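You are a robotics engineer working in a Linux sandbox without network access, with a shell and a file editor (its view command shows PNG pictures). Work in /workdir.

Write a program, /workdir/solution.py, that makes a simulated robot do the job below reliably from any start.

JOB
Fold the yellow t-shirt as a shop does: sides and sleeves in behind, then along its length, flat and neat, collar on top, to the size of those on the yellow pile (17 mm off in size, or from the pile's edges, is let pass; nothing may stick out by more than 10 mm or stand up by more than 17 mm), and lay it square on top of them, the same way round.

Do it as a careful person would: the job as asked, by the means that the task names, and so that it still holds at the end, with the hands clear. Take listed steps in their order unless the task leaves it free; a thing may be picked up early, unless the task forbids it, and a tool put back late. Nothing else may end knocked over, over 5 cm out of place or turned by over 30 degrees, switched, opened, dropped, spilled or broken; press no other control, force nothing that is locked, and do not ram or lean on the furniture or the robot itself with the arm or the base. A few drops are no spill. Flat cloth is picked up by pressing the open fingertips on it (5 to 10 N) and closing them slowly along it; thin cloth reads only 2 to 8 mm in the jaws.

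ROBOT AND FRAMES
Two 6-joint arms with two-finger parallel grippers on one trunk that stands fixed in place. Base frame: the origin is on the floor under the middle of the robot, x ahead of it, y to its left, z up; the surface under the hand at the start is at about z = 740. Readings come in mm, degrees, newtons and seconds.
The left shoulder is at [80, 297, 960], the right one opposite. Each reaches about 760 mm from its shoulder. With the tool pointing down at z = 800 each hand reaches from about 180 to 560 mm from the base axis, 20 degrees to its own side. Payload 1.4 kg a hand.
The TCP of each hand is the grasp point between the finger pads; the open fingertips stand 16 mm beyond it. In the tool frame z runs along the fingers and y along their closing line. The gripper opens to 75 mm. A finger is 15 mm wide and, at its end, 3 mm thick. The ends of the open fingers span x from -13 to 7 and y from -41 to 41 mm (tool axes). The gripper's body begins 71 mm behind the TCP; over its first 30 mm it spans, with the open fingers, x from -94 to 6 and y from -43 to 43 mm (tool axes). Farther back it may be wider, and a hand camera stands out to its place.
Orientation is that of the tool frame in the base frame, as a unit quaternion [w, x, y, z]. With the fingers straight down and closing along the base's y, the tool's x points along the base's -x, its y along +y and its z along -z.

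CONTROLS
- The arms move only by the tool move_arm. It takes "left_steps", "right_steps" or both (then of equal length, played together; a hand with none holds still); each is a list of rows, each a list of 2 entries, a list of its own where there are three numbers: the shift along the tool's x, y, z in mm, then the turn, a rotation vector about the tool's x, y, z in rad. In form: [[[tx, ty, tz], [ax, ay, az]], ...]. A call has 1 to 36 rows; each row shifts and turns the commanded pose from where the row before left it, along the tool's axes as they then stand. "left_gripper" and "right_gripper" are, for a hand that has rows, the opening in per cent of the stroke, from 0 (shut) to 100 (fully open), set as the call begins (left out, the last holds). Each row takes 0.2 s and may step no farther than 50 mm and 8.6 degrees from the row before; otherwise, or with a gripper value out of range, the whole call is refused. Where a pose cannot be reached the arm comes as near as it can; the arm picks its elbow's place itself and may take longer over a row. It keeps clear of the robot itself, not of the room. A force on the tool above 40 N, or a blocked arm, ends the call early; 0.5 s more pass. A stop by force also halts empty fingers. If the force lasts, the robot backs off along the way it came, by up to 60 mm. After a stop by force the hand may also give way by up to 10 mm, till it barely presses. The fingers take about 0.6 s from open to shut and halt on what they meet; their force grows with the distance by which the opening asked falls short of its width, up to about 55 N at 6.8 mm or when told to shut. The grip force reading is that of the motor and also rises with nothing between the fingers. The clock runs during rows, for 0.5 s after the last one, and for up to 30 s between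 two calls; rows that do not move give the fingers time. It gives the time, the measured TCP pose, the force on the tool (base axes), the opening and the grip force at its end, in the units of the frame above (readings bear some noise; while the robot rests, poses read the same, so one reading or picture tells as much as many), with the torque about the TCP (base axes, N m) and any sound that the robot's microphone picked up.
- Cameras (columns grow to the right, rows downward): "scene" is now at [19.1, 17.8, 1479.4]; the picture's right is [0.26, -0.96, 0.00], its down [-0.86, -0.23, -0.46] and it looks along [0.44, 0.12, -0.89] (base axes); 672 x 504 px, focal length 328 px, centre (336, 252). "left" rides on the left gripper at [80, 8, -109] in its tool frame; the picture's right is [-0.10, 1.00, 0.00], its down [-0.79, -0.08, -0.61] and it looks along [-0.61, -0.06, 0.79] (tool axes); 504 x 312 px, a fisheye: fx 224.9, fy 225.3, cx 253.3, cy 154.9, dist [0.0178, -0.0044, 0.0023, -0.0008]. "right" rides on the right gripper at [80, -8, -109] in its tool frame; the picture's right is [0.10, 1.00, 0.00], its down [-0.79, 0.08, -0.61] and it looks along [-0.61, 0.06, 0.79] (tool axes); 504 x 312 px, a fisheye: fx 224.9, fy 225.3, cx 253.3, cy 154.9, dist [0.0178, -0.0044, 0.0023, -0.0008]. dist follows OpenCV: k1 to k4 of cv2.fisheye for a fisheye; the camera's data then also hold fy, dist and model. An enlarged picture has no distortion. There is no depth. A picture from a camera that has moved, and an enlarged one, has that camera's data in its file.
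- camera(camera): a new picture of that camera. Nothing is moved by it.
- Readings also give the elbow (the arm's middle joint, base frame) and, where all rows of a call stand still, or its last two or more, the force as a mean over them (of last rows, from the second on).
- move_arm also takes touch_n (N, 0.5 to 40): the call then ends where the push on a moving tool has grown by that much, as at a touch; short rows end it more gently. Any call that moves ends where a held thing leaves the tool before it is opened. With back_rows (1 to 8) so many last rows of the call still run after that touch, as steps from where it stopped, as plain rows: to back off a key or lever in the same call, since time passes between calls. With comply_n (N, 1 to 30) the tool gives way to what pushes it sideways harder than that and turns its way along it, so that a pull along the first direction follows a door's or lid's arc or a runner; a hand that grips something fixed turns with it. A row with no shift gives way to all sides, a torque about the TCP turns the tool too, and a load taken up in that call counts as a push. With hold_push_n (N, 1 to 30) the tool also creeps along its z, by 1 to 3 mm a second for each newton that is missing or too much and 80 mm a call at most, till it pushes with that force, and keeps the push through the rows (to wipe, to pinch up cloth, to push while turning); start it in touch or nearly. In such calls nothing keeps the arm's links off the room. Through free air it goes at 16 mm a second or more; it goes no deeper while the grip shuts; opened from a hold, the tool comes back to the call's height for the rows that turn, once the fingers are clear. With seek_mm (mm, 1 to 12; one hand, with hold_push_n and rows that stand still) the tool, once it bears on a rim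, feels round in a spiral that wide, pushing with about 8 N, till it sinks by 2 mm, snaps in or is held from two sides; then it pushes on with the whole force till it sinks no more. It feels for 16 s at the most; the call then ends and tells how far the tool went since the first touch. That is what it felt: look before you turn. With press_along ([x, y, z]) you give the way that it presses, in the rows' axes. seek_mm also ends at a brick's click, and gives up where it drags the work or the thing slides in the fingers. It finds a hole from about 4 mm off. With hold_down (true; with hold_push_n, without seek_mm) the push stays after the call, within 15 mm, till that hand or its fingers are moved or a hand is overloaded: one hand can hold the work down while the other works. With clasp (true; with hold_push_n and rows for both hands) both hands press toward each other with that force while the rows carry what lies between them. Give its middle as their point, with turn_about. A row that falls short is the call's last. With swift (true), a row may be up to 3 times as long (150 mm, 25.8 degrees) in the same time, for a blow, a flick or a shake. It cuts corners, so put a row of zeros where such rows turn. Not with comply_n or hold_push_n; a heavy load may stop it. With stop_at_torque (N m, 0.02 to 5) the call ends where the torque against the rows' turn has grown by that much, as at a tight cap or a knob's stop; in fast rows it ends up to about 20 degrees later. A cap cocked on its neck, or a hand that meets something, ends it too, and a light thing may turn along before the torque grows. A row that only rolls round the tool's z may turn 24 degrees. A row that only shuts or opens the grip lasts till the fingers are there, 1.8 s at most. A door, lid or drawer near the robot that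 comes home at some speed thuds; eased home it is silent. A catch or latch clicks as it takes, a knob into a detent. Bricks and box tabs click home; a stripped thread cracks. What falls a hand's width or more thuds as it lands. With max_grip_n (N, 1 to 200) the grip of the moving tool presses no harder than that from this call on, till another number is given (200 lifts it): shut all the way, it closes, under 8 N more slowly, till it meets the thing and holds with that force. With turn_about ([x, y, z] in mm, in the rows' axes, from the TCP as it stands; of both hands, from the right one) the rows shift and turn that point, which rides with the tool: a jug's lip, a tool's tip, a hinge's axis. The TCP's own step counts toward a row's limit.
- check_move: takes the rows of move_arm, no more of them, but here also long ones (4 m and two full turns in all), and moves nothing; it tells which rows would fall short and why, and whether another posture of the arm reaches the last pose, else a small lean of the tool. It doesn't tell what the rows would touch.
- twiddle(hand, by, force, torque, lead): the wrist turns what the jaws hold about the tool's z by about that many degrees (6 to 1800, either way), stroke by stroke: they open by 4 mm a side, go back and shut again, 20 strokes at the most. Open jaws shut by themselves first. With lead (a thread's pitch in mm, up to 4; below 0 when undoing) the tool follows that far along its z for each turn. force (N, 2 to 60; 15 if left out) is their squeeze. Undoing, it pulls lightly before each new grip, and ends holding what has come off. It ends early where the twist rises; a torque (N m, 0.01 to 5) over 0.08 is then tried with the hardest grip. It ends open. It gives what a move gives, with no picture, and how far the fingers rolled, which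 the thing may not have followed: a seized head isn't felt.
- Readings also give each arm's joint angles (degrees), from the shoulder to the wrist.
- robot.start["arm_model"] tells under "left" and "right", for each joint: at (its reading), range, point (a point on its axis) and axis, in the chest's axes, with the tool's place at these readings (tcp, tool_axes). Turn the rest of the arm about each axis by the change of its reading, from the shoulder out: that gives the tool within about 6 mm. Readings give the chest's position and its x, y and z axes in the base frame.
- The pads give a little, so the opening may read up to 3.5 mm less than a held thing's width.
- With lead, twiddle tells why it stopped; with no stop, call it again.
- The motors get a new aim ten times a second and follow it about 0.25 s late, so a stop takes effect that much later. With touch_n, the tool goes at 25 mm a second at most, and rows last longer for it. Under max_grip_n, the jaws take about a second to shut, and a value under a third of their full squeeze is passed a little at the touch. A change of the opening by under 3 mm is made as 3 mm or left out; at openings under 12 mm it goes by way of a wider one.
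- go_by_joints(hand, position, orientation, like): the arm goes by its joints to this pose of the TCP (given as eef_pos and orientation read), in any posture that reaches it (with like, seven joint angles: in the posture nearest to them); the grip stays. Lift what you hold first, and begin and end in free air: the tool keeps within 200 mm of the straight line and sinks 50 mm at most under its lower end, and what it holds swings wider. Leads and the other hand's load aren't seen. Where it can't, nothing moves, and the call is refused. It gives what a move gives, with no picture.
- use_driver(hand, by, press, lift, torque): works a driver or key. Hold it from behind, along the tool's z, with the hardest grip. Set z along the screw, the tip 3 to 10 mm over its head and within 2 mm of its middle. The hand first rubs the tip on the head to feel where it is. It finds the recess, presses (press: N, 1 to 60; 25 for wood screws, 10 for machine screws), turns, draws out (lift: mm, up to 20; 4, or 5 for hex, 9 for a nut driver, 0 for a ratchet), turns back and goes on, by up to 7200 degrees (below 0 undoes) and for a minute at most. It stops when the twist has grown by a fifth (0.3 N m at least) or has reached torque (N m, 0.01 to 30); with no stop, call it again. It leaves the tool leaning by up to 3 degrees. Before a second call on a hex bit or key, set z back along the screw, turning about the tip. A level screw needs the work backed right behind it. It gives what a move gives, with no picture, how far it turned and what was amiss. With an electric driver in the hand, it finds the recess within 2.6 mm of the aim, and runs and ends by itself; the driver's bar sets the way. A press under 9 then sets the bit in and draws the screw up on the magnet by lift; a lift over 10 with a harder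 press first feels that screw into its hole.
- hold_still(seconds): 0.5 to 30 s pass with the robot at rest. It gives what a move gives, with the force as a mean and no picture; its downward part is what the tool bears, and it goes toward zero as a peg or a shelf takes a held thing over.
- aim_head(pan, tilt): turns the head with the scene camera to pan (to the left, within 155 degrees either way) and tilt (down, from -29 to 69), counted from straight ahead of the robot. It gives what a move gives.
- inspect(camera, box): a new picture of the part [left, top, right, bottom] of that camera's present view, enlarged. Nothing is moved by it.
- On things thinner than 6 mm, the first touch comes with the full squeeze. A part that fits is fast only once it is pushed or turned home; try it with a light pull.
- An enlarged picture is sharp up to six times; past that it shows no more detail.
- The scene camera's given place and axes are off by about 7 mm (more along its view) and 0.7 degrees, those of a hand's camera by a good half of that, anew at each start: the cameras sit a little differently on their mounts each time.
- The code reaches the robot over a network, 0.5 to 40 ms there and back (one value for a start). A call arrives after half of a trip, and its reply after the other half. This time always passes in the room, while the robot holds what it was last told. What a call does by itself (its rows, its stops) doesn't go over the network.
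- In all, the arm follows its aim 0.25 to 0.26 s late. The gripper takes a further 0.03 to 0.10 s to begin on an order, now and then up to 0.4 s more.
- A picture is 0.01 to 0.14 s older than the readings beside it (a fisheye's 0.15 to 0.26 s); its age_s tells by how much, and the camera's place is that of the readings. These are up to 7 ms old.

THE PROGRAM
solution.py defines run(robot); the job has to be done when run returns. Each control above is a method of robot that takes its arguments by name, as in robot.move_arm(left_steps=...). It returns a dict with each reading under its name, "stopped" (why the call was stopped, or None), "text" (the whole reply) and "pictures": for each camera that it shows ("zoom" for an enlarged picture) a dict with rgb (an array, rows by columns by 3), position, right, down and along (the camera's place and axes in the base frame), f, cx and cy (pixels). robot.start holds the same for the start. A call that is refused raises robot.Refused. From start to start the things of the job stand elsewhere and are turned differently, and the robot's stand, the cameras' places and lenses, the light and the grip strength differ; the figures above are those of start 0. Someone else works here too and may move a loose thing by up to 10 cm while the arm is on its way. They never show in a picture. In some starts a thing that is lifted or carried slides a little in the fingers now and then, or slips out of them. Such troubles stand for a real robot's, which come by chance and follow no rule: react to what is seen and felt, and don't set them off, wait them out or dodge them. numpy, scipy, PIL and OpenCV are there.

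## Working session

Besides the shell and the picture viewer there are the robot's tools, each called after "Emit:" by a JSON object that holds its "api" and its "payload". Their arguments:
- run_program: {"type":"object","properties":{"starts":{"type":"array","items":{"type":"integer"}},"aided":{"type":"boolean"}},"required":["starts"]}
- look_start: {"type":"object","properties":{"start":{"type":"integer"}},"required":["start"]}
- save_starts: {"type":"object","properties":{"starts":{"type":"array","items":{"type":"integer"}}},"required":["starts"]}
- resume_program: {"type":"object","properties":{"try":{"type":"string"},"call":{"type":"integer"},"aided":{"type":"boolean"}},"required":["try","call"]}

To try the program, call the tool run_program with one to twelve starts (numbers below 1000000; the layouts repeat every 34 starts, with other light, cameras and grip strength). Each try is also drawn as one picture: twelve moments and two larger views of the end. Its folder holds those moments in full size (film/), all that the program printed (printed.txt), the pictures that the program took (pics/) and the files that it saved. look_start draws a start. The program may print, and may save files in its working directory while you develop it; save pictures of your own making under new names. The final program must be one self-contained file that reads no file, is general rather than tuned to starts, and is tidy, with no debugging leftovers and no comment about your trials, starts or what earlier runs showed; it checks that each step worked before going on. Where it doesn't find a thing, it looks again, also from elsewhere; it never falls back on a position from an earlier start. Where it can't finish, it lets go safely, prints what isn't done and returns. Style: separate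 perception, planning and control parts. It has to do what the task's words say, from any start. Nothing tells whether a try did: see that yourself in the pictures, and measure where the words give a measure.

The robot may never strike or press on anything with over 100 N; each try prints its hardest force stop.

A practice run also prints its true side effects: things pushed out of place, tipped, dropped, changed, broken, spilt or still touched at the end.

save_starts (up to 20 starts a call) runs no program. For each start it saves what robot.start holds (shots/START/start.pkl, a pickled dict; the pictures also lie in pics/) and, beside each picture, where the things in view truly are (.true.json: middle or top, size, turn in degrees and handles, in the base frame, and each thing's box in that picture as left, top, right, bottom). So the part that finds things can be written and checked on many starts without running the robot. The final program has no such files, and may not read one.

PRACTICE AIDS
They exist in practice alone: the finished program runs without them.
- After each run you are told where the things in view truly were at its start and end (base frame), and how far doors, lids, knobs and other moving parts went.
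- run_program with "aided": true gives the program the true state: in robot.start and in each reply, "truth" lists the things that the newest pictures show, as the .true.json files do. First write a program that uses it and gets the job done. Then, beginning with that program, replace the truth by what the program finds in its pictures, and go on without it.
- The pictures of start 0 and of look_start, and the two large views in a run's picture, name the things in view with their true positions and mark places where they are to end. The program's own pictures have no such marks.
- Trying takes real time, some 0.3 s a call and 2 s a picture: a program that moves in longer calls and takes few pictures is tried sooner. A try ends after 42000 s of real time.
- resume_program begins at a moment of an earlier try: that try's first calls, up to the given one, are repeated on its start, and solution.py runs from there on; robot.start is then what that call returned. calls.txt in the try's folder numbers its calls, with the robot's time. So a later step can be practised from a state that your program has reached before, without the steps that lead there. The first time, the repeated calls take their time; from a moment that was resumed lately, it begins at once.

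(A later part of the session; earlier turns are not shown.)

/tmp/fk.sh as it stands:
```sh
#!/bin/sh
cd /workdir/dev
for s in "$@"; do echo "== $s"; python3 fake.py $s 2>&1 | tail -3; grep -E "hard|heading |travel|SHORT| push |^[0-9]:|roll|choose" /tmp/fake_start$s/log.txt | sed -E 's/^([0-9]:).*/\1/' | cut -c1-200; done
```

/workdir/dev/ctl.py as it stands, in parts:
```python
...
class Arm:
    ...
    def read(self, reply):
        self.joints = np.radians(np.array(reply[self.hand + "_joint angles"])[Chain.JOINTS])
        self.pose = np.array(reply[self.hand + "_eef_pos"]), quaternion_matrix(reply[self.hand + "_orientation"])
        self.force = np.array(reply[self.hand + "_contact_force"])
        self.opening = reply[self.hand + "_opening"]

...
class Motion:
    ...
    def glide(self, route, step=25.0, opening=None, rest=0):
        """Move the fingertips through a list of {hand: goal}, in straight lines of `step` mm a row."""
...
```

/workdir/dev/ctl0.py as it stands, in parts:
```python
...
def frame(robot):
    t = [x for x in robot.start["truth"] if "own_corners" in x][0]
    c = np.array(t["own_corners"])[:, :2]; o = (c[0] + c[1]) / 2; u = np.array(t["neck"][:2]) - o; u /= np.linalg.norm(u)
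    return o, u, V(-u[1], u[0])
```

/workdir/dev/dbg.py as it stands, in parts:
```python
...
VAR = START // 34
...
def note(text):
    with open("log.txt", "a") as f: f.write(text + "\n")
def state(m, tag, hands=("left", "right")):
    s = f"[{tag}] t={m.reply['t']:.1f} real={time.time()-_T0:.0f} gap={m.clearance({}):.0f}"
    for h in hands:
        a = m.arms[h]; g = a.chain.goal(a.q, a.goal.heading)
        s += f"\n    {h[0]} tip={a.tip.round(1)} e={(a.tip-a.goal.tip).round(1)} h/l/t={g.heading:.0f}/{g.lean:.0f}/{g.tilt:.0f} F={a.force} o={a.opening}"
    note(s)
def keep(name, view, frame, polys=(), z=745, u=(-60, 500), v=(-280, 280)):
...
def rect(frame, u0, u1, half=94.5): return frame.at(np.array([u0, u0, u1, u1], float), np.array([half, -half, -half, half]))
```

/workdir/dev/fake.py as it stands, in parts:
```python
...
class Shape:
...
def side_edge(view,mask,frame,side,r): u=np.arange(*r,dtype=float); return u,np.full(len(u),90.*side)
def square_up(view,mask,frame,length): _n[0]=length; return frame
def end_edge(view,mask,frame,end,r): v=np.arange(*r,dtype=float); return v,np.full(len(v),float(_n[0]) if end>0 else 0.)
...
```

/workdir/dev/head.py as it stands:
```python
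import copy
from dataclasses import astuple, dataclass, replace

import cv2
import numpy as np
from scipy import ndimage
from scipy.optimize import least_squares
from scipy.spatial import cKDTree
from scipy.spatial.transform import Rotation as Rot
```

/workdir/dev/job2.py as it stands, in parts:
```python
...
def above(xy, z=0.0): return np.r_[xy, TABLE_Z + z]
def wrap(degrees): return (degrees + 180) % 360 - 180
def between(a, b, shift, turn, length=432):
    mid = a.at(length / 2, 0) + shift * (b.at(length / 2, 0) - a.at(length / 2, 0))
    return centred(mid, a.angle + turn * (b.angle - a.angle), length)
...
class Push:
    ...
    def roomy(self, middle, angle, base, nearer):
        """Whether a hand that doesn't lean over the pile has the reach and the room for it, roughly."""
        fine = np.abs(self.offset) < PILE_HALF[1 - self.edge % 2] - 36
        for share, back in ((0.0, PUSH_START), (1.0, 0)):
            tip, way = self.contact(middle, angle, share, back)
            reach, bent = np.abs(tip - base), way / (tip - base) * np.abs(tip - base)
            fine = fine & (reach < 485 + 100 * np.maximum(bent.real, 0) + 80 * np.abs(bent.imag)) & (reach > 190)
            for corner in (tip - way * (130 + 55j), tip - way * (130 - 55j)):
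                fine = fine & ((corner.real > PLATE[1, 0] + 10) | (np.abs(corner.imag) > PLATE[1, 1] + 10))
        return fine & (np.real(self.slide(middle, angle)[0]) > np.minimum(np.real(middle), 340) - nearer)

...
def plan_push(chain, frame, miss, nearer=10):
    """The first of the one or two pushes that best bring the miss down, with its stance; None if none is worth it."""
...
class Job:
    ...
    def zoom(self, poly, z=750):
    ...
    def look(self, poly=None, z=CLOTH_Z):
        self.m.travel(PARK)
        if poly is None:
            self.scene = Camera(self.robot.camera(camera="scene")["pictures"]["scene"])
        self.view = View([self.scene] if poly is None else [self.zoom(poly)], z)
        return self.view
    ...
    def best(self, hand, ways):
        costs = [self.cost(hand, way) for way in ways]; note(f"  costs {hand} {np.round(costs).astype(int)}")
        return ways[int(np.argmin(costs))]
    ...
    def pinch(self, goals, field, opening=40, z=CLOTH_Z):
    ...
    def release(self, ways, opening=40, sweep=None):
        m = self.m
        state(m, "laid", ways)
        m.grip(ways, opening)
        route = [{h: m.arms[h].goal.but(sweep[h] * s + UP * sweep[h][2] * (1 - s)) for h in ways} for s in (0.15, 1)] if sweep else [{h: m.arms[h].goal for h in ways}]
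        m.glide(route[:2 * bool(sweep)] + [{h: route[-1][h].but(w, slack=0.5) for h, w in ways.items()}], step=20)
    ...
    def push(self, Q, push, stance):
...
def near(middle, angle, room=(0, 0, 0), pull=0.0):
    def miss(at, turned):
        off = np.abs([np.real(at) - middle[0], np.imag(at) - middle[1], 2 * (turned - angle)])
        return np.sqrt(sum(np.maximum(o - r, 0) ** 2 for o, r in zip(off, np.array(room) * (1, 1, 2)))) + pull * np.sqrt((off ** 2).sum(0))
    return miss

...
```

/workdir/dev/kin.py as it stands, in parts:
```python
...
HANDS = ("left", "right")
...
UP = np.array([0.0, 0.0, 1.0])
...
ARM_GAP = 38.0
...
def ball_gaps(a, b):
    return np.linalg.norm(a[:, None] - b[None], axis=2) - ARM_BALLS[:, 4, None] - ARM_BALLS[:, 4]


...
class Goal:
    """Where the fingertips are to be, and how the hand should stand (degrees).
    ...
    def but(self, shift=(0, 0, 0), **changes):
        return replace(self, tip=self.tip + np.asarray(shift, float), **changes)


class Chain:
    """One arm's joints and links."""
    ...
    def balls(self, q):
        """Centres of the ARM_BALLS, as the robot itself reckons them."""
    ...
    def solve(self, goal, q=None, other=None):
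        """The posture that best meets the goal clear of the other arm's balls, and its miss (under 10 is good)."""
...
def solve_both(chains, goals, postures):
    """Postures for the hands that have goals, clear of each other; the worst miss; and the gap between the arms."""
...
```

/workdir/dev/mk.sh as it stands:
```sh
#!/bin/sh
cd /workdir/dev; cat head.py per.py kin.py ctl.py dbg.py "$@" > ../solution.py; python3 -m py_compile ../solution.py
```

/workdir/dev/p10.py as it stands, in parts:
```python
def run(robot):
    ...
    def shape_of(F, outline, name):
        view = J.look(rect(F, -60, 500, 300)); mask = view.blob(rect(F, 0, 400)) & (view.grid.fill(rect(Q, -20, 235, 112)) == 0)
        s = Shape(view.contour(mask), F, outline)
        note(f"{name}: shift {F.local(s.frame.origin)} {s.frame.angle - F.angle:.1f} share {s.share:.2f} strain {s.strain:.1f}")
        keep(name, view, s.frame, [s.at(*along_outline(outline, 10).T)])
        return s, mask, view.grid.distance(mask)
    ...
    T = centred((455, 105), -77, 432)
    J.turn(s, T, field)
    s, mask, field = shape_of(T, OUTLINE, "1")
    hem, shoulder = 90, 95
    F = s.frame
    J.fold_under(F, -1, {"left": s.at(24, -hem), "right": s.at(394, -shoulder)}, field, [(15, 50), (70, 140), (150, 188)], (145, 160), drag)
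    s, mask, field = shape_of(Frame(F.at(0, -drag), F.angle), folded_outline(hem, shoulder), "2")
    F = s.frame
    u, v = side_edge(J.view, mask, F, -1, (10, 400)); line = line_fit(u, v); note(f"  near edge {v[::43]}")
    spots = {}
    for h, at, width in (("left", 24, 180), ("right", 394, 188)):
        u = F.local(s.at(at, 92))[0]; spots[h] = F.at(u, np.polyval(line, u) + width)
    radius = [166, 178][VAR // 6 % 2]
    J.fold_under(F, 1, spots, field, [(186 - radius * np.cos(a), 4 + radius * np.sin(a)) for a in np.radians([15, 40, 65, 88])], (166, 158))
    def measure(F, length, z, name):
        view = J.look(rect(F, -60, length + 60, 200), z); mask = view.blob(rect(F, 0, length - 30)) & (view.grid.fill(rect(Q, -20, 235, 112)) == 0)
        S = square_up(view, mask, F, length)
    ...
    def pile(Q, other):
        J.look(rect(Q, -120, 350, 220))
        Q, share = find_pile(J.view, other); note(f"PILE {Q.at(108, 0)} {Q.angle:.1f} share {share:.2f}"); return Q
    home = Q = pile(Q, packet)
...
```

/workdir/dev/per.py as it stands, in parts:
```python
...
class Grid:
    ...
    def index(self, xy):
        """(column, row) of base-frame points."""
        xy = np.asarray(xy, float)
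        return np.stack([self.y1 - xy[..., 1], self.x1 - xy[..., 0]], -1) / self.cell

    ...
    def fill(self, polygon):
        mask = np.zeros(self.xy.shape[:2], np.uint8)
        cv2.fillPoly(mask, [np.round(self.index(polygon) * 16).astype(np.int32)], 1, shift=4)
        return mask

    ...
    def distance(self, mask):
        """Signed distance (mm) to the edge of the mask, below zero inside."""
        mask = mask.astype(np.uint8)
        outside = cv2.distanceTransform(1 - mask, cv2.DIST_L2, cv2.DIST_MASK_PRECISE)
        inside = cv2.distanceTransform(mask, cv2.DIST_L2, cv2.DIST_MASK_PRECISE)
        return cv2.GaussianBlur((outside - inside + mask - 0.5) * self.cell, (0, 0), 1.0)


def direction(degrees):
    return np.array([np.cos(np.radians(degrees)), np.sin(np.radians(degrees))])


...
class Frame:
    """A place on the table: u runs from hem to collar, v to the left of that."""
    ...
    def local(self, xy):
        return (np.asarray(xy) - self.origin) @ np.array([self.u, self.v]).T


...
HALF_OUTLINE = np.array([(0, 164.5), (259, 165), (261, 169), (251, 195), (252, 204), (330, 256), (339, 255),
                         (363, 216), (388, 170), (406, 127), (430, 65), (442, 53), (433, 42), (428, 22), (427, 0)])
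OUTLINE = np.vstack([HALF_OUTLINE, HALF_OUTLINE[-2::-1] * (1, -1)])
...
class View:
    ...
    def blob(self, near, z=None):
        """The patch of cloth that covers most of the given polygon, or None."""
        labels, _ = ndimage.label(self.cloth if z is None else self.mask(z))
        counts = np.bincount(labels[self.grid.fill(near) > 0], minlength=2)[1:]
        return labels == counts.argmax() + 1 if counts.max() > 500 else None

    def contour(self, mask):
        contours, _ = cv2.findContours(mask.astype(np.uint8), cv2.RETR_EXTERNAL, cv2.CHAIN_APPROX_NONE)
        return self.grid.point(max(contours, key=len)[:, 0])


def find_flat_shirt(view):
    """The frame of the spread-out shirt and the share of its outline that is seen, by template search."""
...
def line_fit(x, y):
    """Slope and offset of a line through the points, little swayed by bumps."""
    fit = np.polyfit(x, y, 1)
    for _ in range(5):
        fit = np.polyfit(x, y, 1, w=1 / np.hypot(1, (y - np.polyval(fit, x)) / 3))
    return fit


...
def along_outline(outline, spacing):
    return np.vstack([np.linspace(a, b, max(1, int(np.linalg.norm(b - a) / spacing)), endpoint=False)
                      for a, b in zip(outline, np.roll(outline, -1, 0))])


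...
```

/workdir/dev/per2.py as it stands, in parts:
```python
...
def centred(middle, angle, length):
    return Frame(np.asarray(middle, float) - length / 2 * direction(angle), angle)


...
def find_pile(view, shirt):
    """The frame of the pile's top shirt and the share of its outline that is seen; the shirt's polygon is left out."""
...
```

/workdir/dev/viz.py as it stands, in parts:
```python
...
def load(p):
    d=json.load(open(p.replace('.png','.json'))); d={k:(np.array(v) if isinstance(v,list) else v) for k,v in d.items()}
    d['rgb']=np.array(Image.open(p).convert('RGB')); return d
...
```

```bash
cd /workdir/dev; cat > job4.py <<'E'

SIDE = {"left": 1, "right": -1}
def folded_outline(hem, shoulder):
    """face up, with the flap on the +v side folded under"""
    return np.vstack([[(0, -hem), (0, 164.5)], HALF_OUTLINE[1:], HALF_OUTLINE[-2:-6:-1] * (1, -1), [(418, -shoulder)]])[::-1] * (1, -1)

def bezier(points, shares):
    s = np.asarray(shares)[:, None]
    return sum(k * s ** i * (1 - s) ** (3 - i) * p for i, (k, p) in enumerate(zip((1, 3, 3, 1), points)))

class Job4(Job):
    def turn(self, shape, F1, field):
        m = self.m; F0 = shape.frame
        frames = [between(F0, F1, min(1, 1.8 * s), s) for s in np.linspace(0, 1, 7)]
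        def way(heading, uv, lean):
            return [Goal(above(F.at(*uv), 10 if i else 2), heading + F.angle - F0.angle, lean, slack=0.6 if i else 0) for i, F in enumerate(frames)]
        chosen = {}
        for h, holds, lean in (("right", [(30, -135), (60, -135)], 8), ("left", [(362, 165), (325, 205), (280, 185), (230, 135)], 20)):
            for hold in holds:
                uv = F0.local(shape.at(*hold))
                chosen[h] = self.best(h, [way(x, uv, lean)[::3] for x in range(-100, 41, 20)])
                if self.cost(h, chosen[h]) < 25: break
            note(f"  hold {h} {hold} heading {chosen[h][0].heading}")
        self.pinch({h: w[0] for h, w in chosen.items()}, field)
        ways = {h: way(w[0].heading, F0.local(m.arms[h].tip[:2]), w[0].lean) for h, w in chosen.items()}
        m.glide([{h: w[0].but(UP * 10) for h, w in ways.items()}] + [{h: w[i] for h, w in ways.items()} for i in range(1, len(frames))], step=25)
        self.release({h: UP * 55 for h in ways})
    def fold_under(self, F, side, spots, field, rise, back, drag=0, taut=10):
        """side: of the fold line (1 left, -1 right); rise: (inward, height) points on the way up"""
        m = self.m
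        g = {}
        for h in HANDS:
            tip = above(spots[h], 2)
            ways = [[Goal(tip, wrap(F.angle + turn + off), 8)] for turn in (0, 180) for off in (0, -12, 12, -24, 24)]
            costs = [self.cost(h, w) + 0.25 * abs(off) + self.cost(h, [w[0].but(np.r_[-side * F.v * rise[-1][0], rise[-1][1]], slack=0.5)]) for w, off in zip(ways, (0, -12, 12, -24, 24) * 2)]
            g[h] = ways[int(np.argmin(costs))][0]; note(f"  under {h} heading {g[h].heading:.0f} costs {np.round(costs).astype(int)}")
        self.pinch(g, field)
        got = {h: F.local(m.arms[h].tip[:2]) for h in g}
        def line(w, z, slack=0.5, share=1.0):
            return {h: replace(g[h], tip=above(F.at(got[h][0] + SIDE[h] * taut / 2 * share, got[h][1] - side * w), z), slack=slack) for h in HANDS}
        m.glide([line(*rise[0], share=0.3)] + [line(*p) for p in rise[1:]], step=30)
        m.glide([line(*back), line(16, 24, 0.3)] + [line(14 - drag, 22, 0.3)] * bool(drag) + [line(4 - drag, 14, 0.2, 0.5)], step=25)
        self.release({h: np.r_[side * F.v * 12, 55] for h in g})
    def pair(self, spots, headings, yaws=(0, -12, 12), leans=(0, 8, 16, 24, 32, -8)):
        """Upright grips at both spots, as near to the headings as the room between the arms allows."""
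        ways = {h: [] for h in HANDS}
        for h in HANDS:
            chain = self.m.chains[h]
            for yaw in yaws:
                q = None
                for lean in leans:
                    goal = Goal(above(spots[h], 2), wrap(headings[h] + yaw), lean)
                    q, miss = chain.solve(goal, q)
                    ways[h].append((miss + (yaw / 19) ** 2 + (lean / 20) ** 2, goal, chain.balls(q)))
        cost, a, b = min(((a[0] + b[0] + max(ARM_GAP + 3 - ball_gaps(a[2], b[2]).min(), 0), a[1], b[1]) for a in ways["left"] for b in ways["right"]), key=lambda r: r[0])
        note(f"  pair cost {cost:.1f} left {a.heading:.0f}/{a.lean} right {b.heading:.0f}/{b.lean}")
        return {"left": a, "right": b}
    def take_sides(self, S, at, edges, field, opening, inside, z=748):
        g = self.pair({h: S.at(at, edges[h] - SIDE[h] * inside) for h in HANDS}, {"left": S.angle - 180, "right": S.angle})
        self.pinch(g, field, opening, z)
        got = {h: S.local(self.m.arms[h].tip[:2]) - (at, 0) for h in g}; note(f"  got {got} edges {edges}")
        span = {h: np.clip(SIDE[h] * got[h][1], SIDE[h] * edges[h] - inside - 6, SIDE[h] * edges[h] - 6) for h in g}
        def ridge(F, u, z, pitch=0, slack=0.6):
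            return {h: replace(g[h], tip=above(F.at(u, SIDE[h] * (span[h] + 3)), z), heading=g[h].heading + F.angle - S.angle,
                               lean=g[h].lean - SIDE[h] * pitch, slack=slack) for h in HANDS}
        return ridge
    def let_go(self, F, opening):
        self.release({h: np.r_[F.v * SIDE[h] * 10, 55] for h in HANDS}, opening)
    def tuck(self, S, at, ridge, pitch):
        m = self.m; high = at + 20
        m.glide([ridge(S, at + 8, 40, 0.3 * pitch), ridge(S, at + 28, high, pitch)], step=25)
        state(m, "top"); self.zoom(rect(S, -60, 300, 180), 800)
        m.glide([ridge(S, at + 5, high - 8, pitch), ridge(S, 12, 30, 0.5 * pitch, 0.4), ridge(S, -12, 22, 0.3 * pitch, 0.3)], step=22)
        return Frame(S.at(-22, 0), S.angle)
    def roll(self, S, at, ridge, pitch, high=95):
        return [ridge(S, at - 5, 40, 0.3 * pitch), ridge(S, 0.6 * at, high, pitch), ridge(S, 0, high, pitch), ridge(S, -0.75 * at, 62, 0.5 * pitch)]
    def onto(self, K, ridge, Q, u, high=72):
        """From the frame K (origin between the grips) on a curve to the place u on the pile."""
        start, end = K.origin, Q.at(u + 30, 0)
        legs = np.linalg.solve(np.c_[K.u, Q.u], start - end); note(f"  legs {legs}")
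        legs = np.clip(legs, 50, 200)
        shares = np.linspace(0, 1, 7)[1:]
        path = bezier([start, start - K.u * 0.55 * legs[0], end + Q.u * 0.55 * legs[1], end], shares)
        return [ridge(Frame(p, K.angle + (Q.angle - K.angle) * (s * s * (3 - 2 * s) + s) / 2), 0, high) for p, s in zip(path, shares)] + [ridge(Q, u + 6, 64), ridge(Q, u, 54, slack=0.4)]
E
cat > p11.py <<'E'

def run(robot):
    J = Job4(robot); m = J.m
    view = J.look(); F, share = find_flat_shirt(view)
    home, share = find_pile(view, F.at(*OUTLINE.T)); Q = home
    def shape_of(F, outline, name):
        view = J.look(rect(F, -60, 500, 300)); mask = view.blob(rect(F, 0, 400)) & (view.grid.fill(rect(Q, -20, 235, 112)) == 0)
        s = Shape(view.contour(mask), F, outline)
        note(f"{name}: shift {F.local(s.frame.origin)} {s.frame.angle - F.angle:.1f} share {s.share:.2f} strain {s.strain:.1f}")
        keep(name, view, s.frame, [s.at(*along_outline(outline, 10).T)])
        return s, mask, view.grid.distance(mask)
    s, mask, field = shape_of(F, OUTLINE, "0")
    drag = 60
    T = centred((465, 165), 80, 432)
    J.turn(s, T, field)
    s, mask, field = shape_of(T, OUTLINE, "1")
    hem, shoulder = 87, 88
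    F = s.frame
    J.fold_under(F, 1, {"right": s.at(24, hem), "left": s.at(396, shoulder)}, field, [(15, 50), (70, 145), (150, 193)], (145, 165), drag)
    s, mask, field = shape_of(Frame(F.at(0, drag), F.angle), folded_outline(hem, shoulder), "2")
    F = s.frame
    u, v = side_edge(J.view, mask, F, 1, (10, 400)); line = line_fit(u, v); note(f"  near edge {v[::43]}")
    spots = {}
    for h, at, width in (("right", 24, 174), ("left", 396, 174)):
        u = F.local(s.at(at, -88))[0]; spots[h] = F.at(u, np.polyval(line, u) - width)
    radius = 166
    J.fold_under(F, -1, spots, field, [(178 - radius * np.cos(a), 4 + radius * np.sin(a)) for a in np.radians([15, 40, 65, 88])], (160, 156))
    def measure(F, length, z, name):
        view = J.look(rect(F, -60, length + 60, 200), z); mask = view.blob(rect(F, 0, length - 30)) & (view.grid.fill(rect(Q, -20, 235, 112)) == 0)
        S = square_up(view, mask, F, length)
        (ul, vl), (ur, vr) = side_edge(view, mask, S, 1, (10, length - 35)), side_edge(view, mask, S, -1, (10, length - 35))
        ev, eu = end_edge(view, mask, S, 1, (-85, 85)); end = np.percentile(eu, 95); k = len(vl) // 9
        note(f"{name}: at {S.origin} {S.angle:.1f} shift {F.local(S.origin)} {S.angle - F.angle:.1f} left {vl[::k]} right {vr[::k]} end {eu[::17]}")
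        keep(name, view, S, [rect(S, 0, length)], z=z, u=(-60, 450), v=(-160, 160))
        return S, end, {"left": (ul, vl), "right": (ur, vr)}, view.grid.distance(mask)
    def pile(Q, other):
        J.look(rect(Q, -120, 350, 220))
        Q, share = find_pile(J.view, other); note(f"PILE {Q.at(108, 0)} {Q.angle:.1f} share {share:.2f}"); return Q
    def bring(Q, miss, other):
        for attempt in range(3):
            plan = plan_push(m.chains["right"], Q, miss)
            if plan is None: break
            Q = pile(J.push(Q, *plan), other)
        return Q
    strip = rect(F, 0, 430, 100)
    home = pile(Q, strip)
    Q = bring(home, near((390, -305), 18, (15, 12, 10), 0.1), strip)
    S, end, sides, field = measure(F, 430, 748, "3")
    opening, inside = [(36, 12), (30, 17), (44, 18)][VAR % 3]
    pitch, first, again = [0, 35][VAR // 3 % 2], [92, 112][VAR // 6 % 2], VAR % 2
    note(f"VARIANT opening {opening} inside {inside} pitch {pitch} first {first} again {again}")
    def edges(at): return {h: float(np.interp(at, *sides[h])) for h in HANDS}
    K = J.tuck(S, first, J.take_sides(S, first, edges(first), field, opening, inside), pitch)
    J.let_go(S, opening)
    S, end, sides, field = measure(K, end - first + 10, 750, "4")
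    at = end - 229 + 12
    ridge = J.take_sides(S, at, edges(at), field, opening, inside)
    route = J.roll(S, at, ridge, pitch)
    m.glide(route[:3], step=25); state(m, "top"); J.zoom(rect(S, -100, 300, 180), 800)
    if again:
        m.glide(route[3:] + [ridge(S, -at - 5, 34), ridge(S, -at - 18, 26, slack=0.3)], step=22)
        J.let_go(S, opening)
        K, end, sides, field = measure(Frame(S.at(-at - 30, 0), S.angle), 229, 755, "5")
        ridge = J.take_sides(K, 22, edges(30), field, 44, 16, 755)
        m.glide([ridge(K, 18, 60)] + J.onto(Frame(K.at(12, 0), K.angle), ridge, Q, 108 - end / 2 + 18), step=22)
    else:
        m.glide(route[3:] + J.onto(Frame(S.at(-0.9 * at, 0), S.angle), ridge, Q, 6), step=22)
    J.let_go(Q, opening)
    view = J.look(rect(Q, -100, 330, 200), 790)
    keep("6", view, Q, [rect(Q, -6, 223)], z=792, u=(-60, 450), v=(-160, 160))
    state(m, "end")
E
./mk.sh per2.py job2.py job4.py p11.py; sed -i 's/|roll|choose/|roll|pair|legs|hold/' /tmp/fk.sh; /tmp/fk.sh 0 43 2>&1 | cut -c1-190
```

```text
== 0
t 140.79999999999998
0:
  hold right (30, -135) heading -60.0
  hold left (362, 165) heading 20.0
1:
  under left heading -100 costs [ 1  4  4  7  7  1  5  4 16  7]
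  under right heading 80 costs [  2   5   5   8   8  45 108  16 188   9]
2:
  under left heading 80 costs [ 0  3  3  6  6  0  4  3 16  6]
  under right heading 80 costs [  0   3   3   6   6  29  79  11 151   8]
  push 0 53 -40 stance 1 -0 from [ 360.9 -372.2] 20.0 to 407-346j 39.0
  push 1 42 60 stance -1 0 from [ 406.8 -346.3] 39.0 to 387-309j 16.4
3:
  pair cost 3.5 left -112/0 right 92/32
4:
  pair cost 3.6 left -112/0 right 92/32
  legs [157.4  -1.7]
== 43
t 144.99999999999994
0:
  hold right (30, -135) heading -80.0
  hold left (362, 165) heading 40.0
1:
  under left heading -100 costs [ 1  4  4  7  7  1  5  4 16  7]
  under right heading 80 costs [  2   5   5   8   8  45 107  15 187   9]
2:
  under left heading 80 costs [ 0  3  3  6  6  0  4  3 16  6]
  under right heading 80 costs [  0   3   3   6   6  29  78  11 150   8]
3:
  pair cost 9.8 left -112/-8 right 92/32
4:
  pair cost 10.2 left -112/-8 right 92/32
5:
  pair cost 6.2 left -112/8 right 92/32
  legs [111.3  23.3]
```

```bash
cd /workdir/dev; python3 - <<'E'
s=open('job4.py').read()
a=s.index("    def onto(")
s=s[:a]+'''    def onto(self, K, ridge, Q, u, heights, pitch=0, bulge=190):
        """From the frame K (origin between the grips) on a curve to the place u on the pile."""
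        start, end = K.origin, Q.at(u + 25, 0)
        path = bezier([start, start - K.u * 0.3 * np.linalg.norm(end - start), end + Q.u * bulge, end], np.linspace(0, 1, 200))
        gone = np.r_[0, np.cumsum(np.linalg.norm(np.diff(path, axis=0), axis=1))]
        angles = np.degrees(np.unwrap(np.arctan2(*-np.gradient(path, axis=0).T[::-1])))
        angles = ndimage.gaussian_filter1d(np.interp(np.arange(-40, gone[-1] + 26), gone, angles), 35, mode="nearest")[40:]
        angles = angles + np.linspace(K.angle - angles[0], Q.angle - angles[-1], len(angles))
        note(f"  path {gone[-1]:.0f} angles {angles[::40].round()}")
        route = []
        for d in np.r_[5, np.linspace(0, gone[-1], int(gone[-1] / 22) + 1)[1:]]:
            place = [np.interp(d, gone, c) for c in path.T]
            route.append(ridge(Frame(place, angles[int(d)]), 0, np.interp(d, *heights), pitch * np.interp(d, (0, 50, 120, 220), (0, 1, 1, 0))))
        return route + [ridge(Q, u + 6, 64), ridge(Q, u, 54, slack=0.4)]
'''
open('job4.py','w').write(s)
s=open('p11.py').read()
a=s.index("    route = J.roll("); b=s.index("    J.let_go(Q, opening)")
s=s[:a]+'''    if again:
        route = J.roll(S, at, ridge, pitch)
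        m.glide(route[:3], step=25); state(m, "top"); J.zoom(rect(S, -100, 300, 180), 800)
        m.glide(route[3:] + [ridge(S, -at - 5, 34), ridge(S, -at - 18, 26, slack=0.3)], step=22)
        J.let_go(S, opening)
        K, end, sides, field = measure(Frame(S.at(-at - 30, 0), S.angle), 229, 755, "5")
        ridge = J.take_sides(K, 22, edges(30), field, 44, 16, 755)
        m.glide(J.onto(Frame(K.at(22, 0), K.angle), ridge, Q, 108 - end / 2 + 18, ((5, 30), (50, 72))), step=25)
    else:
        route = J.onto(Frame(S.at(at, 0), S.angle), ridge, Q, 6, ((5, 0.4 * at, at, 1.8 * at), (40, 95, 95, 72)), pitch)
        m.glide(route[:6], step=25); state(m, "top"); J.zoom(rect(S, -100, 300, 180), 800)
        m.glide(route[6:], step=25)
'''+s[b:]
s=s.replace("centred((465, 165), 80, 432)","centred((445, 150), 82, 432)").replace("near((390, -305), 18, (15, 12, 10), 0.1)","near((400, -315), 20, (15, 12, 10), 0.1)")
open('p11.py','w').write(s)
E
./mk.sh per2.py job2.py job4.py p11.py; sed -i 's/|legs/|path/' /tmp/fk.sh; (/tmp/fk.sh 0 43 91 > /tmp/o1 2>&1 & /tmp/fk.sh 120 157 196 > /tmp/o2 2>&1; wait); cat /tmp/o1 /tmp/o2 | grep -v -E "^[0-9]:|under" | cut -c1-190
```

```text
== 0
t 146.10000000000002
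  hold right (30, -135) heading -60.0
  hold left (362, 165) heading 20.0
  push 0 64 -30 stance 1 -0 from [ 360.9 -372.2] 20.0 to 417-342j 37.2
  push 1 31 60 stance -1 0 from [ 416.9 -341.7] 37.2 to 402-315j 20.5
  pair cost 2.5 left -110/0 right 94/24
  pair cost 3.5 left -110/0 right 94/32
  path 438 angles [ 82.  90.  96. 100. 100.  98.  93.  84.  69.  51.  34.  23.]
== 43
t 144.79999999999995
  hold right (30, -135) heading -80.0
  hold left (362, 165) heading 40.0
  pair cost 9.4 left -110/0 right 94/32
  pair cost 9.7 left -110/0 right 94/32
  pair cost 5.8 left -110/16 right 70/0
  travel [('left',), ('right',)] gap 23
  path 192 angles [82. 98. 74. 32. 13. 11.]
== 91
t 120.90000000000005
  hold right (30, -135) heading -60.0
  hold left (362, 165) heading 20.0
  pair cost 11.3 left -110/0 right 94/32
  pair cost 11.7 left -110/0 right 94/32
  path 450 angles [82. 87. 92. 94. 94. 92. 87. 79. 65. 45. 23.  8.]
== 120
t 170.89999999999998
  hold right (30, -135) heading -60.0
  hold left (362, 165) heading 0.0
  push 3 31 -60 stance -1 -0 from [ 389.5 -285.5] 4.0 to 396-316j 20.7
  pair cost 2.4 left -110/0 right 94/24
  pair cost 3.5 left -110/0 right 94/32
  pair cost 5.8 left -110/16 right 70/0
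  travel [('left',), ('right',)] gap 23
  path 208 angles [ 82. 109. 102.  62.  29.  20.]
== 157
t 155.70000000000002
  hold right (30, -135) heading -80.0
  hold left (362, 165) heading 20.0
  push 1 208 10 stance -1 0 from [ 303.9 -422.8] -20.0 to 405-242j -38.6
  push 3 86 -70 stance -1 -0 from [ 405.3 -242.2] -38.6 to 389-323j 15.3
  pair cost 9.4 left -110/0 right 94/32
  pair cost 9.7 left -110/0 right 94/32
  path 446 angles [82. 89. 95. 98. 98. 96. 92. 83. 69. 51. 32. 20.]
== 196
t 191.69999999999996
  hold right (30, -135) heading -80.0
  hold left (362, 165) heading 20.0
  hard goal miss 16 gap 295 r [ 226. -102.  798.] q [ 13.  19. 149.  14.  47.  87.] l [558. 198. 798.] q [ 13.  49.  72.  40. 102.  31.]
  push 3 53 -10 stance 1 0 from [ 301.7 -333.6] 14.0 to 317-384j 18.7
  push 0 31 -40 stance -1 0 from [ 316.6 -384.4] 18.7 to 345-372j 29.8
  hard goal miss 15 gap 496 r [ 198. -467.  806.] q [-54.   1. 141.  43.  98. 112.]
  push 0 86 0 stance 1 -0 from [ 344.8 -371.7] 29.8 to 419-329j 29.8
  pair cost 11.4 left -110/0 right 94/32
  pair cost 11.7 left -110/0 right 94/32
  pair cost 5.8 left -110/16 right 70/0
  travel [('left',), ('right',)] gap 23
  path 226 angles [ 82. 112. 118.  89.  52.  32.  29.]
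  hard goal miss 21 gap 71 l [ 297. -310.  794.] q [ 70.  73.  34.  44.  82. -94.] r [ 374. -444.  794.] q [-20.  33. 101.  46.  91. -38.]
  hard goal miss 18 gap 68 l [ 296. -307.  812.] q [ 70.  71.  34.  46.  81. -93.] r [ 376. -447.  812.] q [-21.  31. 100.  48.  90. -39.]
```

```bash
cd /workdir/dev; python3 - <<'E'
s=open('job4.py').read()
s=s.replace("yaws=(0, -12, 12), leans=(0, 8, 16, 24, 32, -8))","yaws=(0, -11, 11, -22, 22), leans=(0, 8, 16, 24, 30, -8, -16))")
s=s.replace("""            for yaw in yaws:
                q = None
                for lean in leans:
                    goal = Goal(above(spots[h], 2), wrap(headings[h] + yaw), lean)
                    q, miss = chain.solve(goal, q)
                    ways[h].append((miss + (yaw / 19) ** 2 + (lean / 20) ** 2, goal, chain.balls(q)))
""","""            for heading, yaw in ((a, b) for a in headings[h] for b in yaws):
                q = None
                for lean in leans:
                    goal = Goal(above(spots[h], 2), wrap(heading + yaw), lean)
                    q, miss = chain.solve(goal, q)
                    ways[h].append((miss + (yaw / 19) ** 2 + (lean / 20) ** 2, goal, chain.balls(q)))
""")
s=s.replace("""note(f"  pair cost {cost:.1f} left {a.heading:.0f}/{a.lean} right {b.heading:.0f}/{b.lean}")""","""note(f"  pair cost {cost:.1f} left {a.tip.round()} {a.heading:.0f}/{a.lean} right {b.tip.round()} {b.heading:.0f}/{b.lean} gap {solve_both(self.m.chains, dict(left=a, right=b), {})[1:]}")""")
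s=s.replace("opening, inside, z=748):","opening, inside, z=748, free=False):").replace("""{"left": S.angle - 180, "right": S.angle})""","""{"left": [S.angle - 180], "right": [S.angle, S.angle - 180][:1 + free]})""")
s=s.replace("lean=g[h].lean - SIDE[h] * pitch,","lean=g[h].lean + np.sign(direction(g[h].heading) @ S.u) * pitch,")
open('job4.py','w').write(s)
s=open('p11.py').read()
s=s.replace("edges(first), field, opening, inside), pitch)","edges(first), field, opening, inside, free=True), pitch)").replace("edges(at), field, opening, inside)","edges(at), field, opening, inside, free=again)")
open('p11.py','w').write(s)
E
./mk.sh per2.py job2.py job4.py p11.py; (/tmp/fk.sh 0 43 > /tmp/o1 2>&1 & /tmp/fk.sh 120 157 > /tmp/o2 2>&1; wait); cat /tmp/o1 /tmp/o2 | grep -v -E "^[0-9]:|under|hold|push" | cut -c1-190; python3 - <<'E'
import pickle,numpy as np
exec(open('head.py').read()+open('per.py').read()+open('kin.py').read())
for s in (0,9,18,21,23,26):
    st=pickle.load(open(f'/workdir/shots/{s}/start.pkl','rb')); print(s,st['chest position'],[Chain(st,h).points[0].round() for h in HANDS])
E
```

```text
== 0
t 149.79999999999998
  pair cost 1.4 left [291.  46. 742.] -98/0 right [446.  25. 742.] -76/0 gap (0.03917576540439112, 47.12229292213959)
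  pair cost 2.7 left [293.  63. 742.] -120/8 right [448.  42. 742.] 82/16 gap (0.08699747897073117, 40.665204127309394)
  path 438 angles [ 82.  90.  96. 100. 100.  98.  93.  84.  69.  51.  34.  23.]
== 43
t 151.39999999999995
  pair cost 1.7 left [296.  46. 742.] -98/8 right [441.  25. 742.] -76/-8 gap (0.03398240331102755, 44.66302783548076)
  pair cost 1.6 left [298.  63. 742.] -98/8 right [443.  42. 742.] -76/0 gap (0.07209276157693008, 40.71177896807231)
  pair cost 2.2 left [ 260. -205.  742.] -98/8 right [ 406. -225.  742.] 60/0 gap (0.7395325040929618, 39.06600552360214)
  path 192 angles [82. 98. 74. 32. 13. 11.]
== 120
t 177.1
  pair cost 1.4 left [291.  46. 742.] -98/0 right [446.  25. 742.] -76/0 gap (0.03955328420775964, 47.0677382263093)
  pair cost 1.4 left [293.  63. 742.] -98/0 right [448.  42. 742.] -76/0 gap (0.07800636772972322, 48.0715464531373)
  pair cost 2.2 left [ 260. -205.  742.] -98/8 right [ 406. -225.  742.] 60/0 gap (0.7445584463991751, 39.06960578471126)
  path 208 angles [ 82. 109. 102.  62.  29.  20.]
== 157
t 159.20000000000002
  pair cost 1.7 left [296.  46. 742.] -98/8 right [441.  25. 742.] -76/-8 gap (0.034197655024499396, 44.280640254967196)
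  pair cost 4.2 left [298.  63. 742.] -120/0 right [443.  42. 742.] 104/24 gap (0.011040781435170462, 43.62391083712836)
  path 446 angles [82. 89. 95. 98. 98. 96. 92. 83. 69. 51. 32. 20.]
0 [0.0, -0.1, 960.1] [array([ 60., 300., 919.]), array([  60., -300.,  919.])]
9 [0.1, 0.1, 960.0] [array([ 60., 300., 919.]), array([  60., -300.,  919.])]
18 [-0.1, -0.1, 959.9] [array([ 60., 300., 919.]), array([  60., -300.,  919.])]
21 [0.1, -0.1, 960.2] [array([ 60., 300., 919.]), array([  60., -300.,  919.])]
23 [-0.0, 0.1, 960.0] [array([ 60., 300., 919.]), array([  60., -300.,  919.])]
26 [0.0, -0.1, 960.1] [array([ 60., 300., 919.]), array([  60., -300.,  919.])]
```

```bash
cd /workdir/dev; python3 - <<'E'
s=open('p11.py').read()
s=s.replace("centred((445, 150), 82, 432)","centred((442, 165), 82, 432)")
s=s.replace("near((400, -315), 20, (15, 12, 10), 0.1)","near((400, -345), 14, (15, 10, 8), 0.1) if VAR % 2 else near((400, -315), 20, (15, 12, 10), 0.1)")
s=s.replace("[92, 112]","[100, 118]").replace("ridge(S, -at - 5, 34), ridge(S, -at - 18, 26, slack=0.3)","ridge(S, -at + 5, 34), ridge(S, -at - 8, 26, slack=0.3)").replace("S.at(-at - 30, 0)","S.at(-at - 20, 0)")
open('p11.py','w').write(s)
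E
./mk.sh per2.py job2.py job4.py p11.py; (/tmp/fk.sh 209 251 302 > /tmp/o1 2>&1 & /tmp/fk.sh 308 351 390 > /tmp/o2 2>&1; wait); cat /tmp/o1 /tmp/o2 | grep -v -E "^[0-9]:|under|hold" | cut -c1-150
```

```text
== 209
t 151.29999999999998
  push 1 224 -10 stance -1 0 from [ 363.8 -524. ] -18.0 to 395-303j 2.1
  push 3 20 -70 stance -1 -0 from [ 394.7 -303.3] 2.1 to 398-323j 14.6
  pair cost 1.6 left [292.  87. 742.] -98/0 right [446.  65. 742.] -76/-8 gap (0.052669050920682164, 52.85732958086328)
  pair cost 2.2 left [287.  53. 742.] -120/8 right [441.  31. 742.] 82/16 gap (0.09422924585390925, 34.94297751882557)
  path 435 angles [ 82.  90.  97. 100. 100.  98.  93.  83.  67.  46.  28.  17.]
== 251
t 196.69999999999993
  push 1 304 0 stance -1 0 from [ 312.5 -361.8] -2.0 to 323-58j -2.0
  push 3 304 -10 stance -1 -0 from [323.1 -58. ] -2.0 to 384-353j 25.2
  pair cost 1.6 left [297.  86. 742.] -98/0 right [441.  66. 742.] -76/-8 gap (0.08100945098494464, 43.95553430714541)
  pair cost 1.7 left [292.  52. 742.] -98/8 right [436.  31. 742.] -76/-8 gap (0.04115913228261436, 43.92827777096697)
  pair cost 3.2 left [ 262. -154.  742.] -109/24 right [ 408. -175.  742.] 60/0 gap (0.0011640711053628274, 37.894696136252506)
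  path 273 angles [ 82. 100. 109. 100.  76.  49.  32.  26.]
  hard goal miss 22 gap 80 l [ 264. -325.  794.] q [ 68.  74.  34.  40.  64. -82.] r [ 329. -464.  794.] q [-27.  28. 110.  43.  90. -30.]
  hard goal miss 19 gap 78 l [ 262. -322.  812.] q [ 68.  72.  34.  42.  62. -82.] r [ 331. -467.  812.] q [-28.  26. 109.  45.  90. -31.]
== 302
t 159.6
  push 3 128 -30 stance -1 -0 from [ 477.9 -341.8] -20.0 to 472-468j 14.4
  push 1 160 -10 stance -1 22 from [ 471.7 -467.7] 14.4 to 413-319j 28.7
  pair cost 1.6 left [298.  86. 742.] -98/0 right [440.  66. 742.] -76/-8 gap (0.07323103922412916, 41.98175204619183)
  pair cost 4.4 left [293.  52. 742.] -120/-8 right [435.  32. 742.] 104/24 gap (0.0041178378335886764, 44.12702536670359)
  path 435 angles [ 82.  90.  98. 102. 103. 101.  95.  86.  72.  55.  40.  31.]
== 308
t 172.29999999999998
  push 3 42 -70 stance -1 -0 from [ 397.7 -300.5] -13.0 to 398-342j 13.3
  pair cost 1.6 left [292.  87. 742.] -98/0 right [446.  65. 742.] -76/-8 gap (0.048713356615289055, 52.73139857971424)
  pair cost 1.4 left [287.  53. 742.] -98/0 right [441.  31. 742.] -76/0 gap (0.04292051859337788, 47.43976707097637)
  pair cost 3.2 left [ 262. -154.  742.] -109/24 right [ 408. -175.  742.] 60/0 gap (0.0011308299102340475, 37.999994844933)
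  path 267 angles [ 82. 102. 112. 104.  75.  40.  20.  14.]
== 351
t 139.6
  push 1 128 -30 stance -1 0 from [ 402.8 -440.1] -17.0 to 402-314j 17.4
  pair cost 1.6 left [297.  86. 742.] -98/0 right [441.  66. 742.] -76/-8 gap (0.08812484199795174, 44.12479189414596)
  pair cost 4.0 left [292.  52. 742.] -109/0 right [436.  31. 742.] 104/30 gap (0.003565135954141625, 41.42606542570276)
  path 427 angles [ 82.  90.  97. 101. 101.  99.  93.  82.  65.  44.  27.  18.]
== 390
t 175.39999999999992
  push 1 144 -10 stance -1 22 from [ 472.7 -477.6] 14.0 to 422-343j 26.9
  pair cost 1.6 left [298.  86. 742.] -98/0 right [440.  66. 742.] -76/-8 gap (0.09230193527509092, 42.328462964567876)
  pair cost 1.8 left [293.  52. 742.] -98/8 right [435.  32. 742.] -76/-8 gap (0.0411175310307879, 42.61655023369916)
  pair cost 3.1 left [ 262. -154.  742.] -98/0 right [ 408. -175.  742.] 60/0 gap (0.7491363861205941, 39.946709498706696)
  path 275 angles [ 82. 105. 117. 113.  89.  58.  36.  28.]
  hard goal miss 31 gap 38 l [ 299. -255.  812.] q [68. 65. 42. 42. 93.  2.] r [ 438. -189.  812.] q [ 14.  34.  93.  52.  72. -79.]
  hard goal miss 19 gap 87 l [ 300. -315.  812.] q [ 64.  72.  34.  38.  61. -68.] r [ 373. -458.  812.] q [-24.  32.  98.  49.  90. -28.]
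```

```bash
cd /workdir/dev; sed -i 's/return fine & (np.real(self.slide(middle, angle)\[0\]) > np.minimum(np.real(middle), 340) - nearer)/end = self.slide(middle, angle)[0]\n        return fine \& (np.real(end) > np.minimum(np.real(middle), 340) - nearer) \& (np.imag(end) < -235)/' job2.py; ./mk.sh per2.py job2.py job4.py p11.py; (/tmp/fk.sh 251 91 > /tmp/o1 2>&1 & /tmp/fk.sh 157 196 > /tmp/o2 2>&1; wait); cat /tmp/o1 /tmp/o2 | grep -E "==|push|^t|Error" | cut -c1-150
```

```text
== 251
t 198.5
  push 3 53 -30 stance -1 -0 from [ 312.5 -361.8] -2.0 to 317-414j 12.2
  push 0 97 -30 stance -1 0 from [ 317.2 -414.4] 12.2 to 404-373j 38.3
  push 1 31 70 stance -1 0 from [ 404.2 -373.4] 38.3 to 389-346j 18.9
== 91
t 125.60000000000005
== 157
t 154.10000000000002
  push 1 208 10 stance -1 0 from [ 303.9 -422.8] -20.0 to 405-242j -38.6
  push 3 86 -70 stance -1 -0 from [ 405.3 -242.2] -38.6 to 389-323j 15.3
== 196
t 184.29999999999995
  push 3 64 -10 stance 1 0 from [ 301.7 -333.6] 14.0 to 320-395j 19.7
  push 0 86 -20 stance -1 0 from [ 320.3 -394.8] 19.7 to 396-355j 35.1
  push 1 20 70 stance -1 0 from [ 396.4 -355.3] 35.1 to 387-338j 22.6
```

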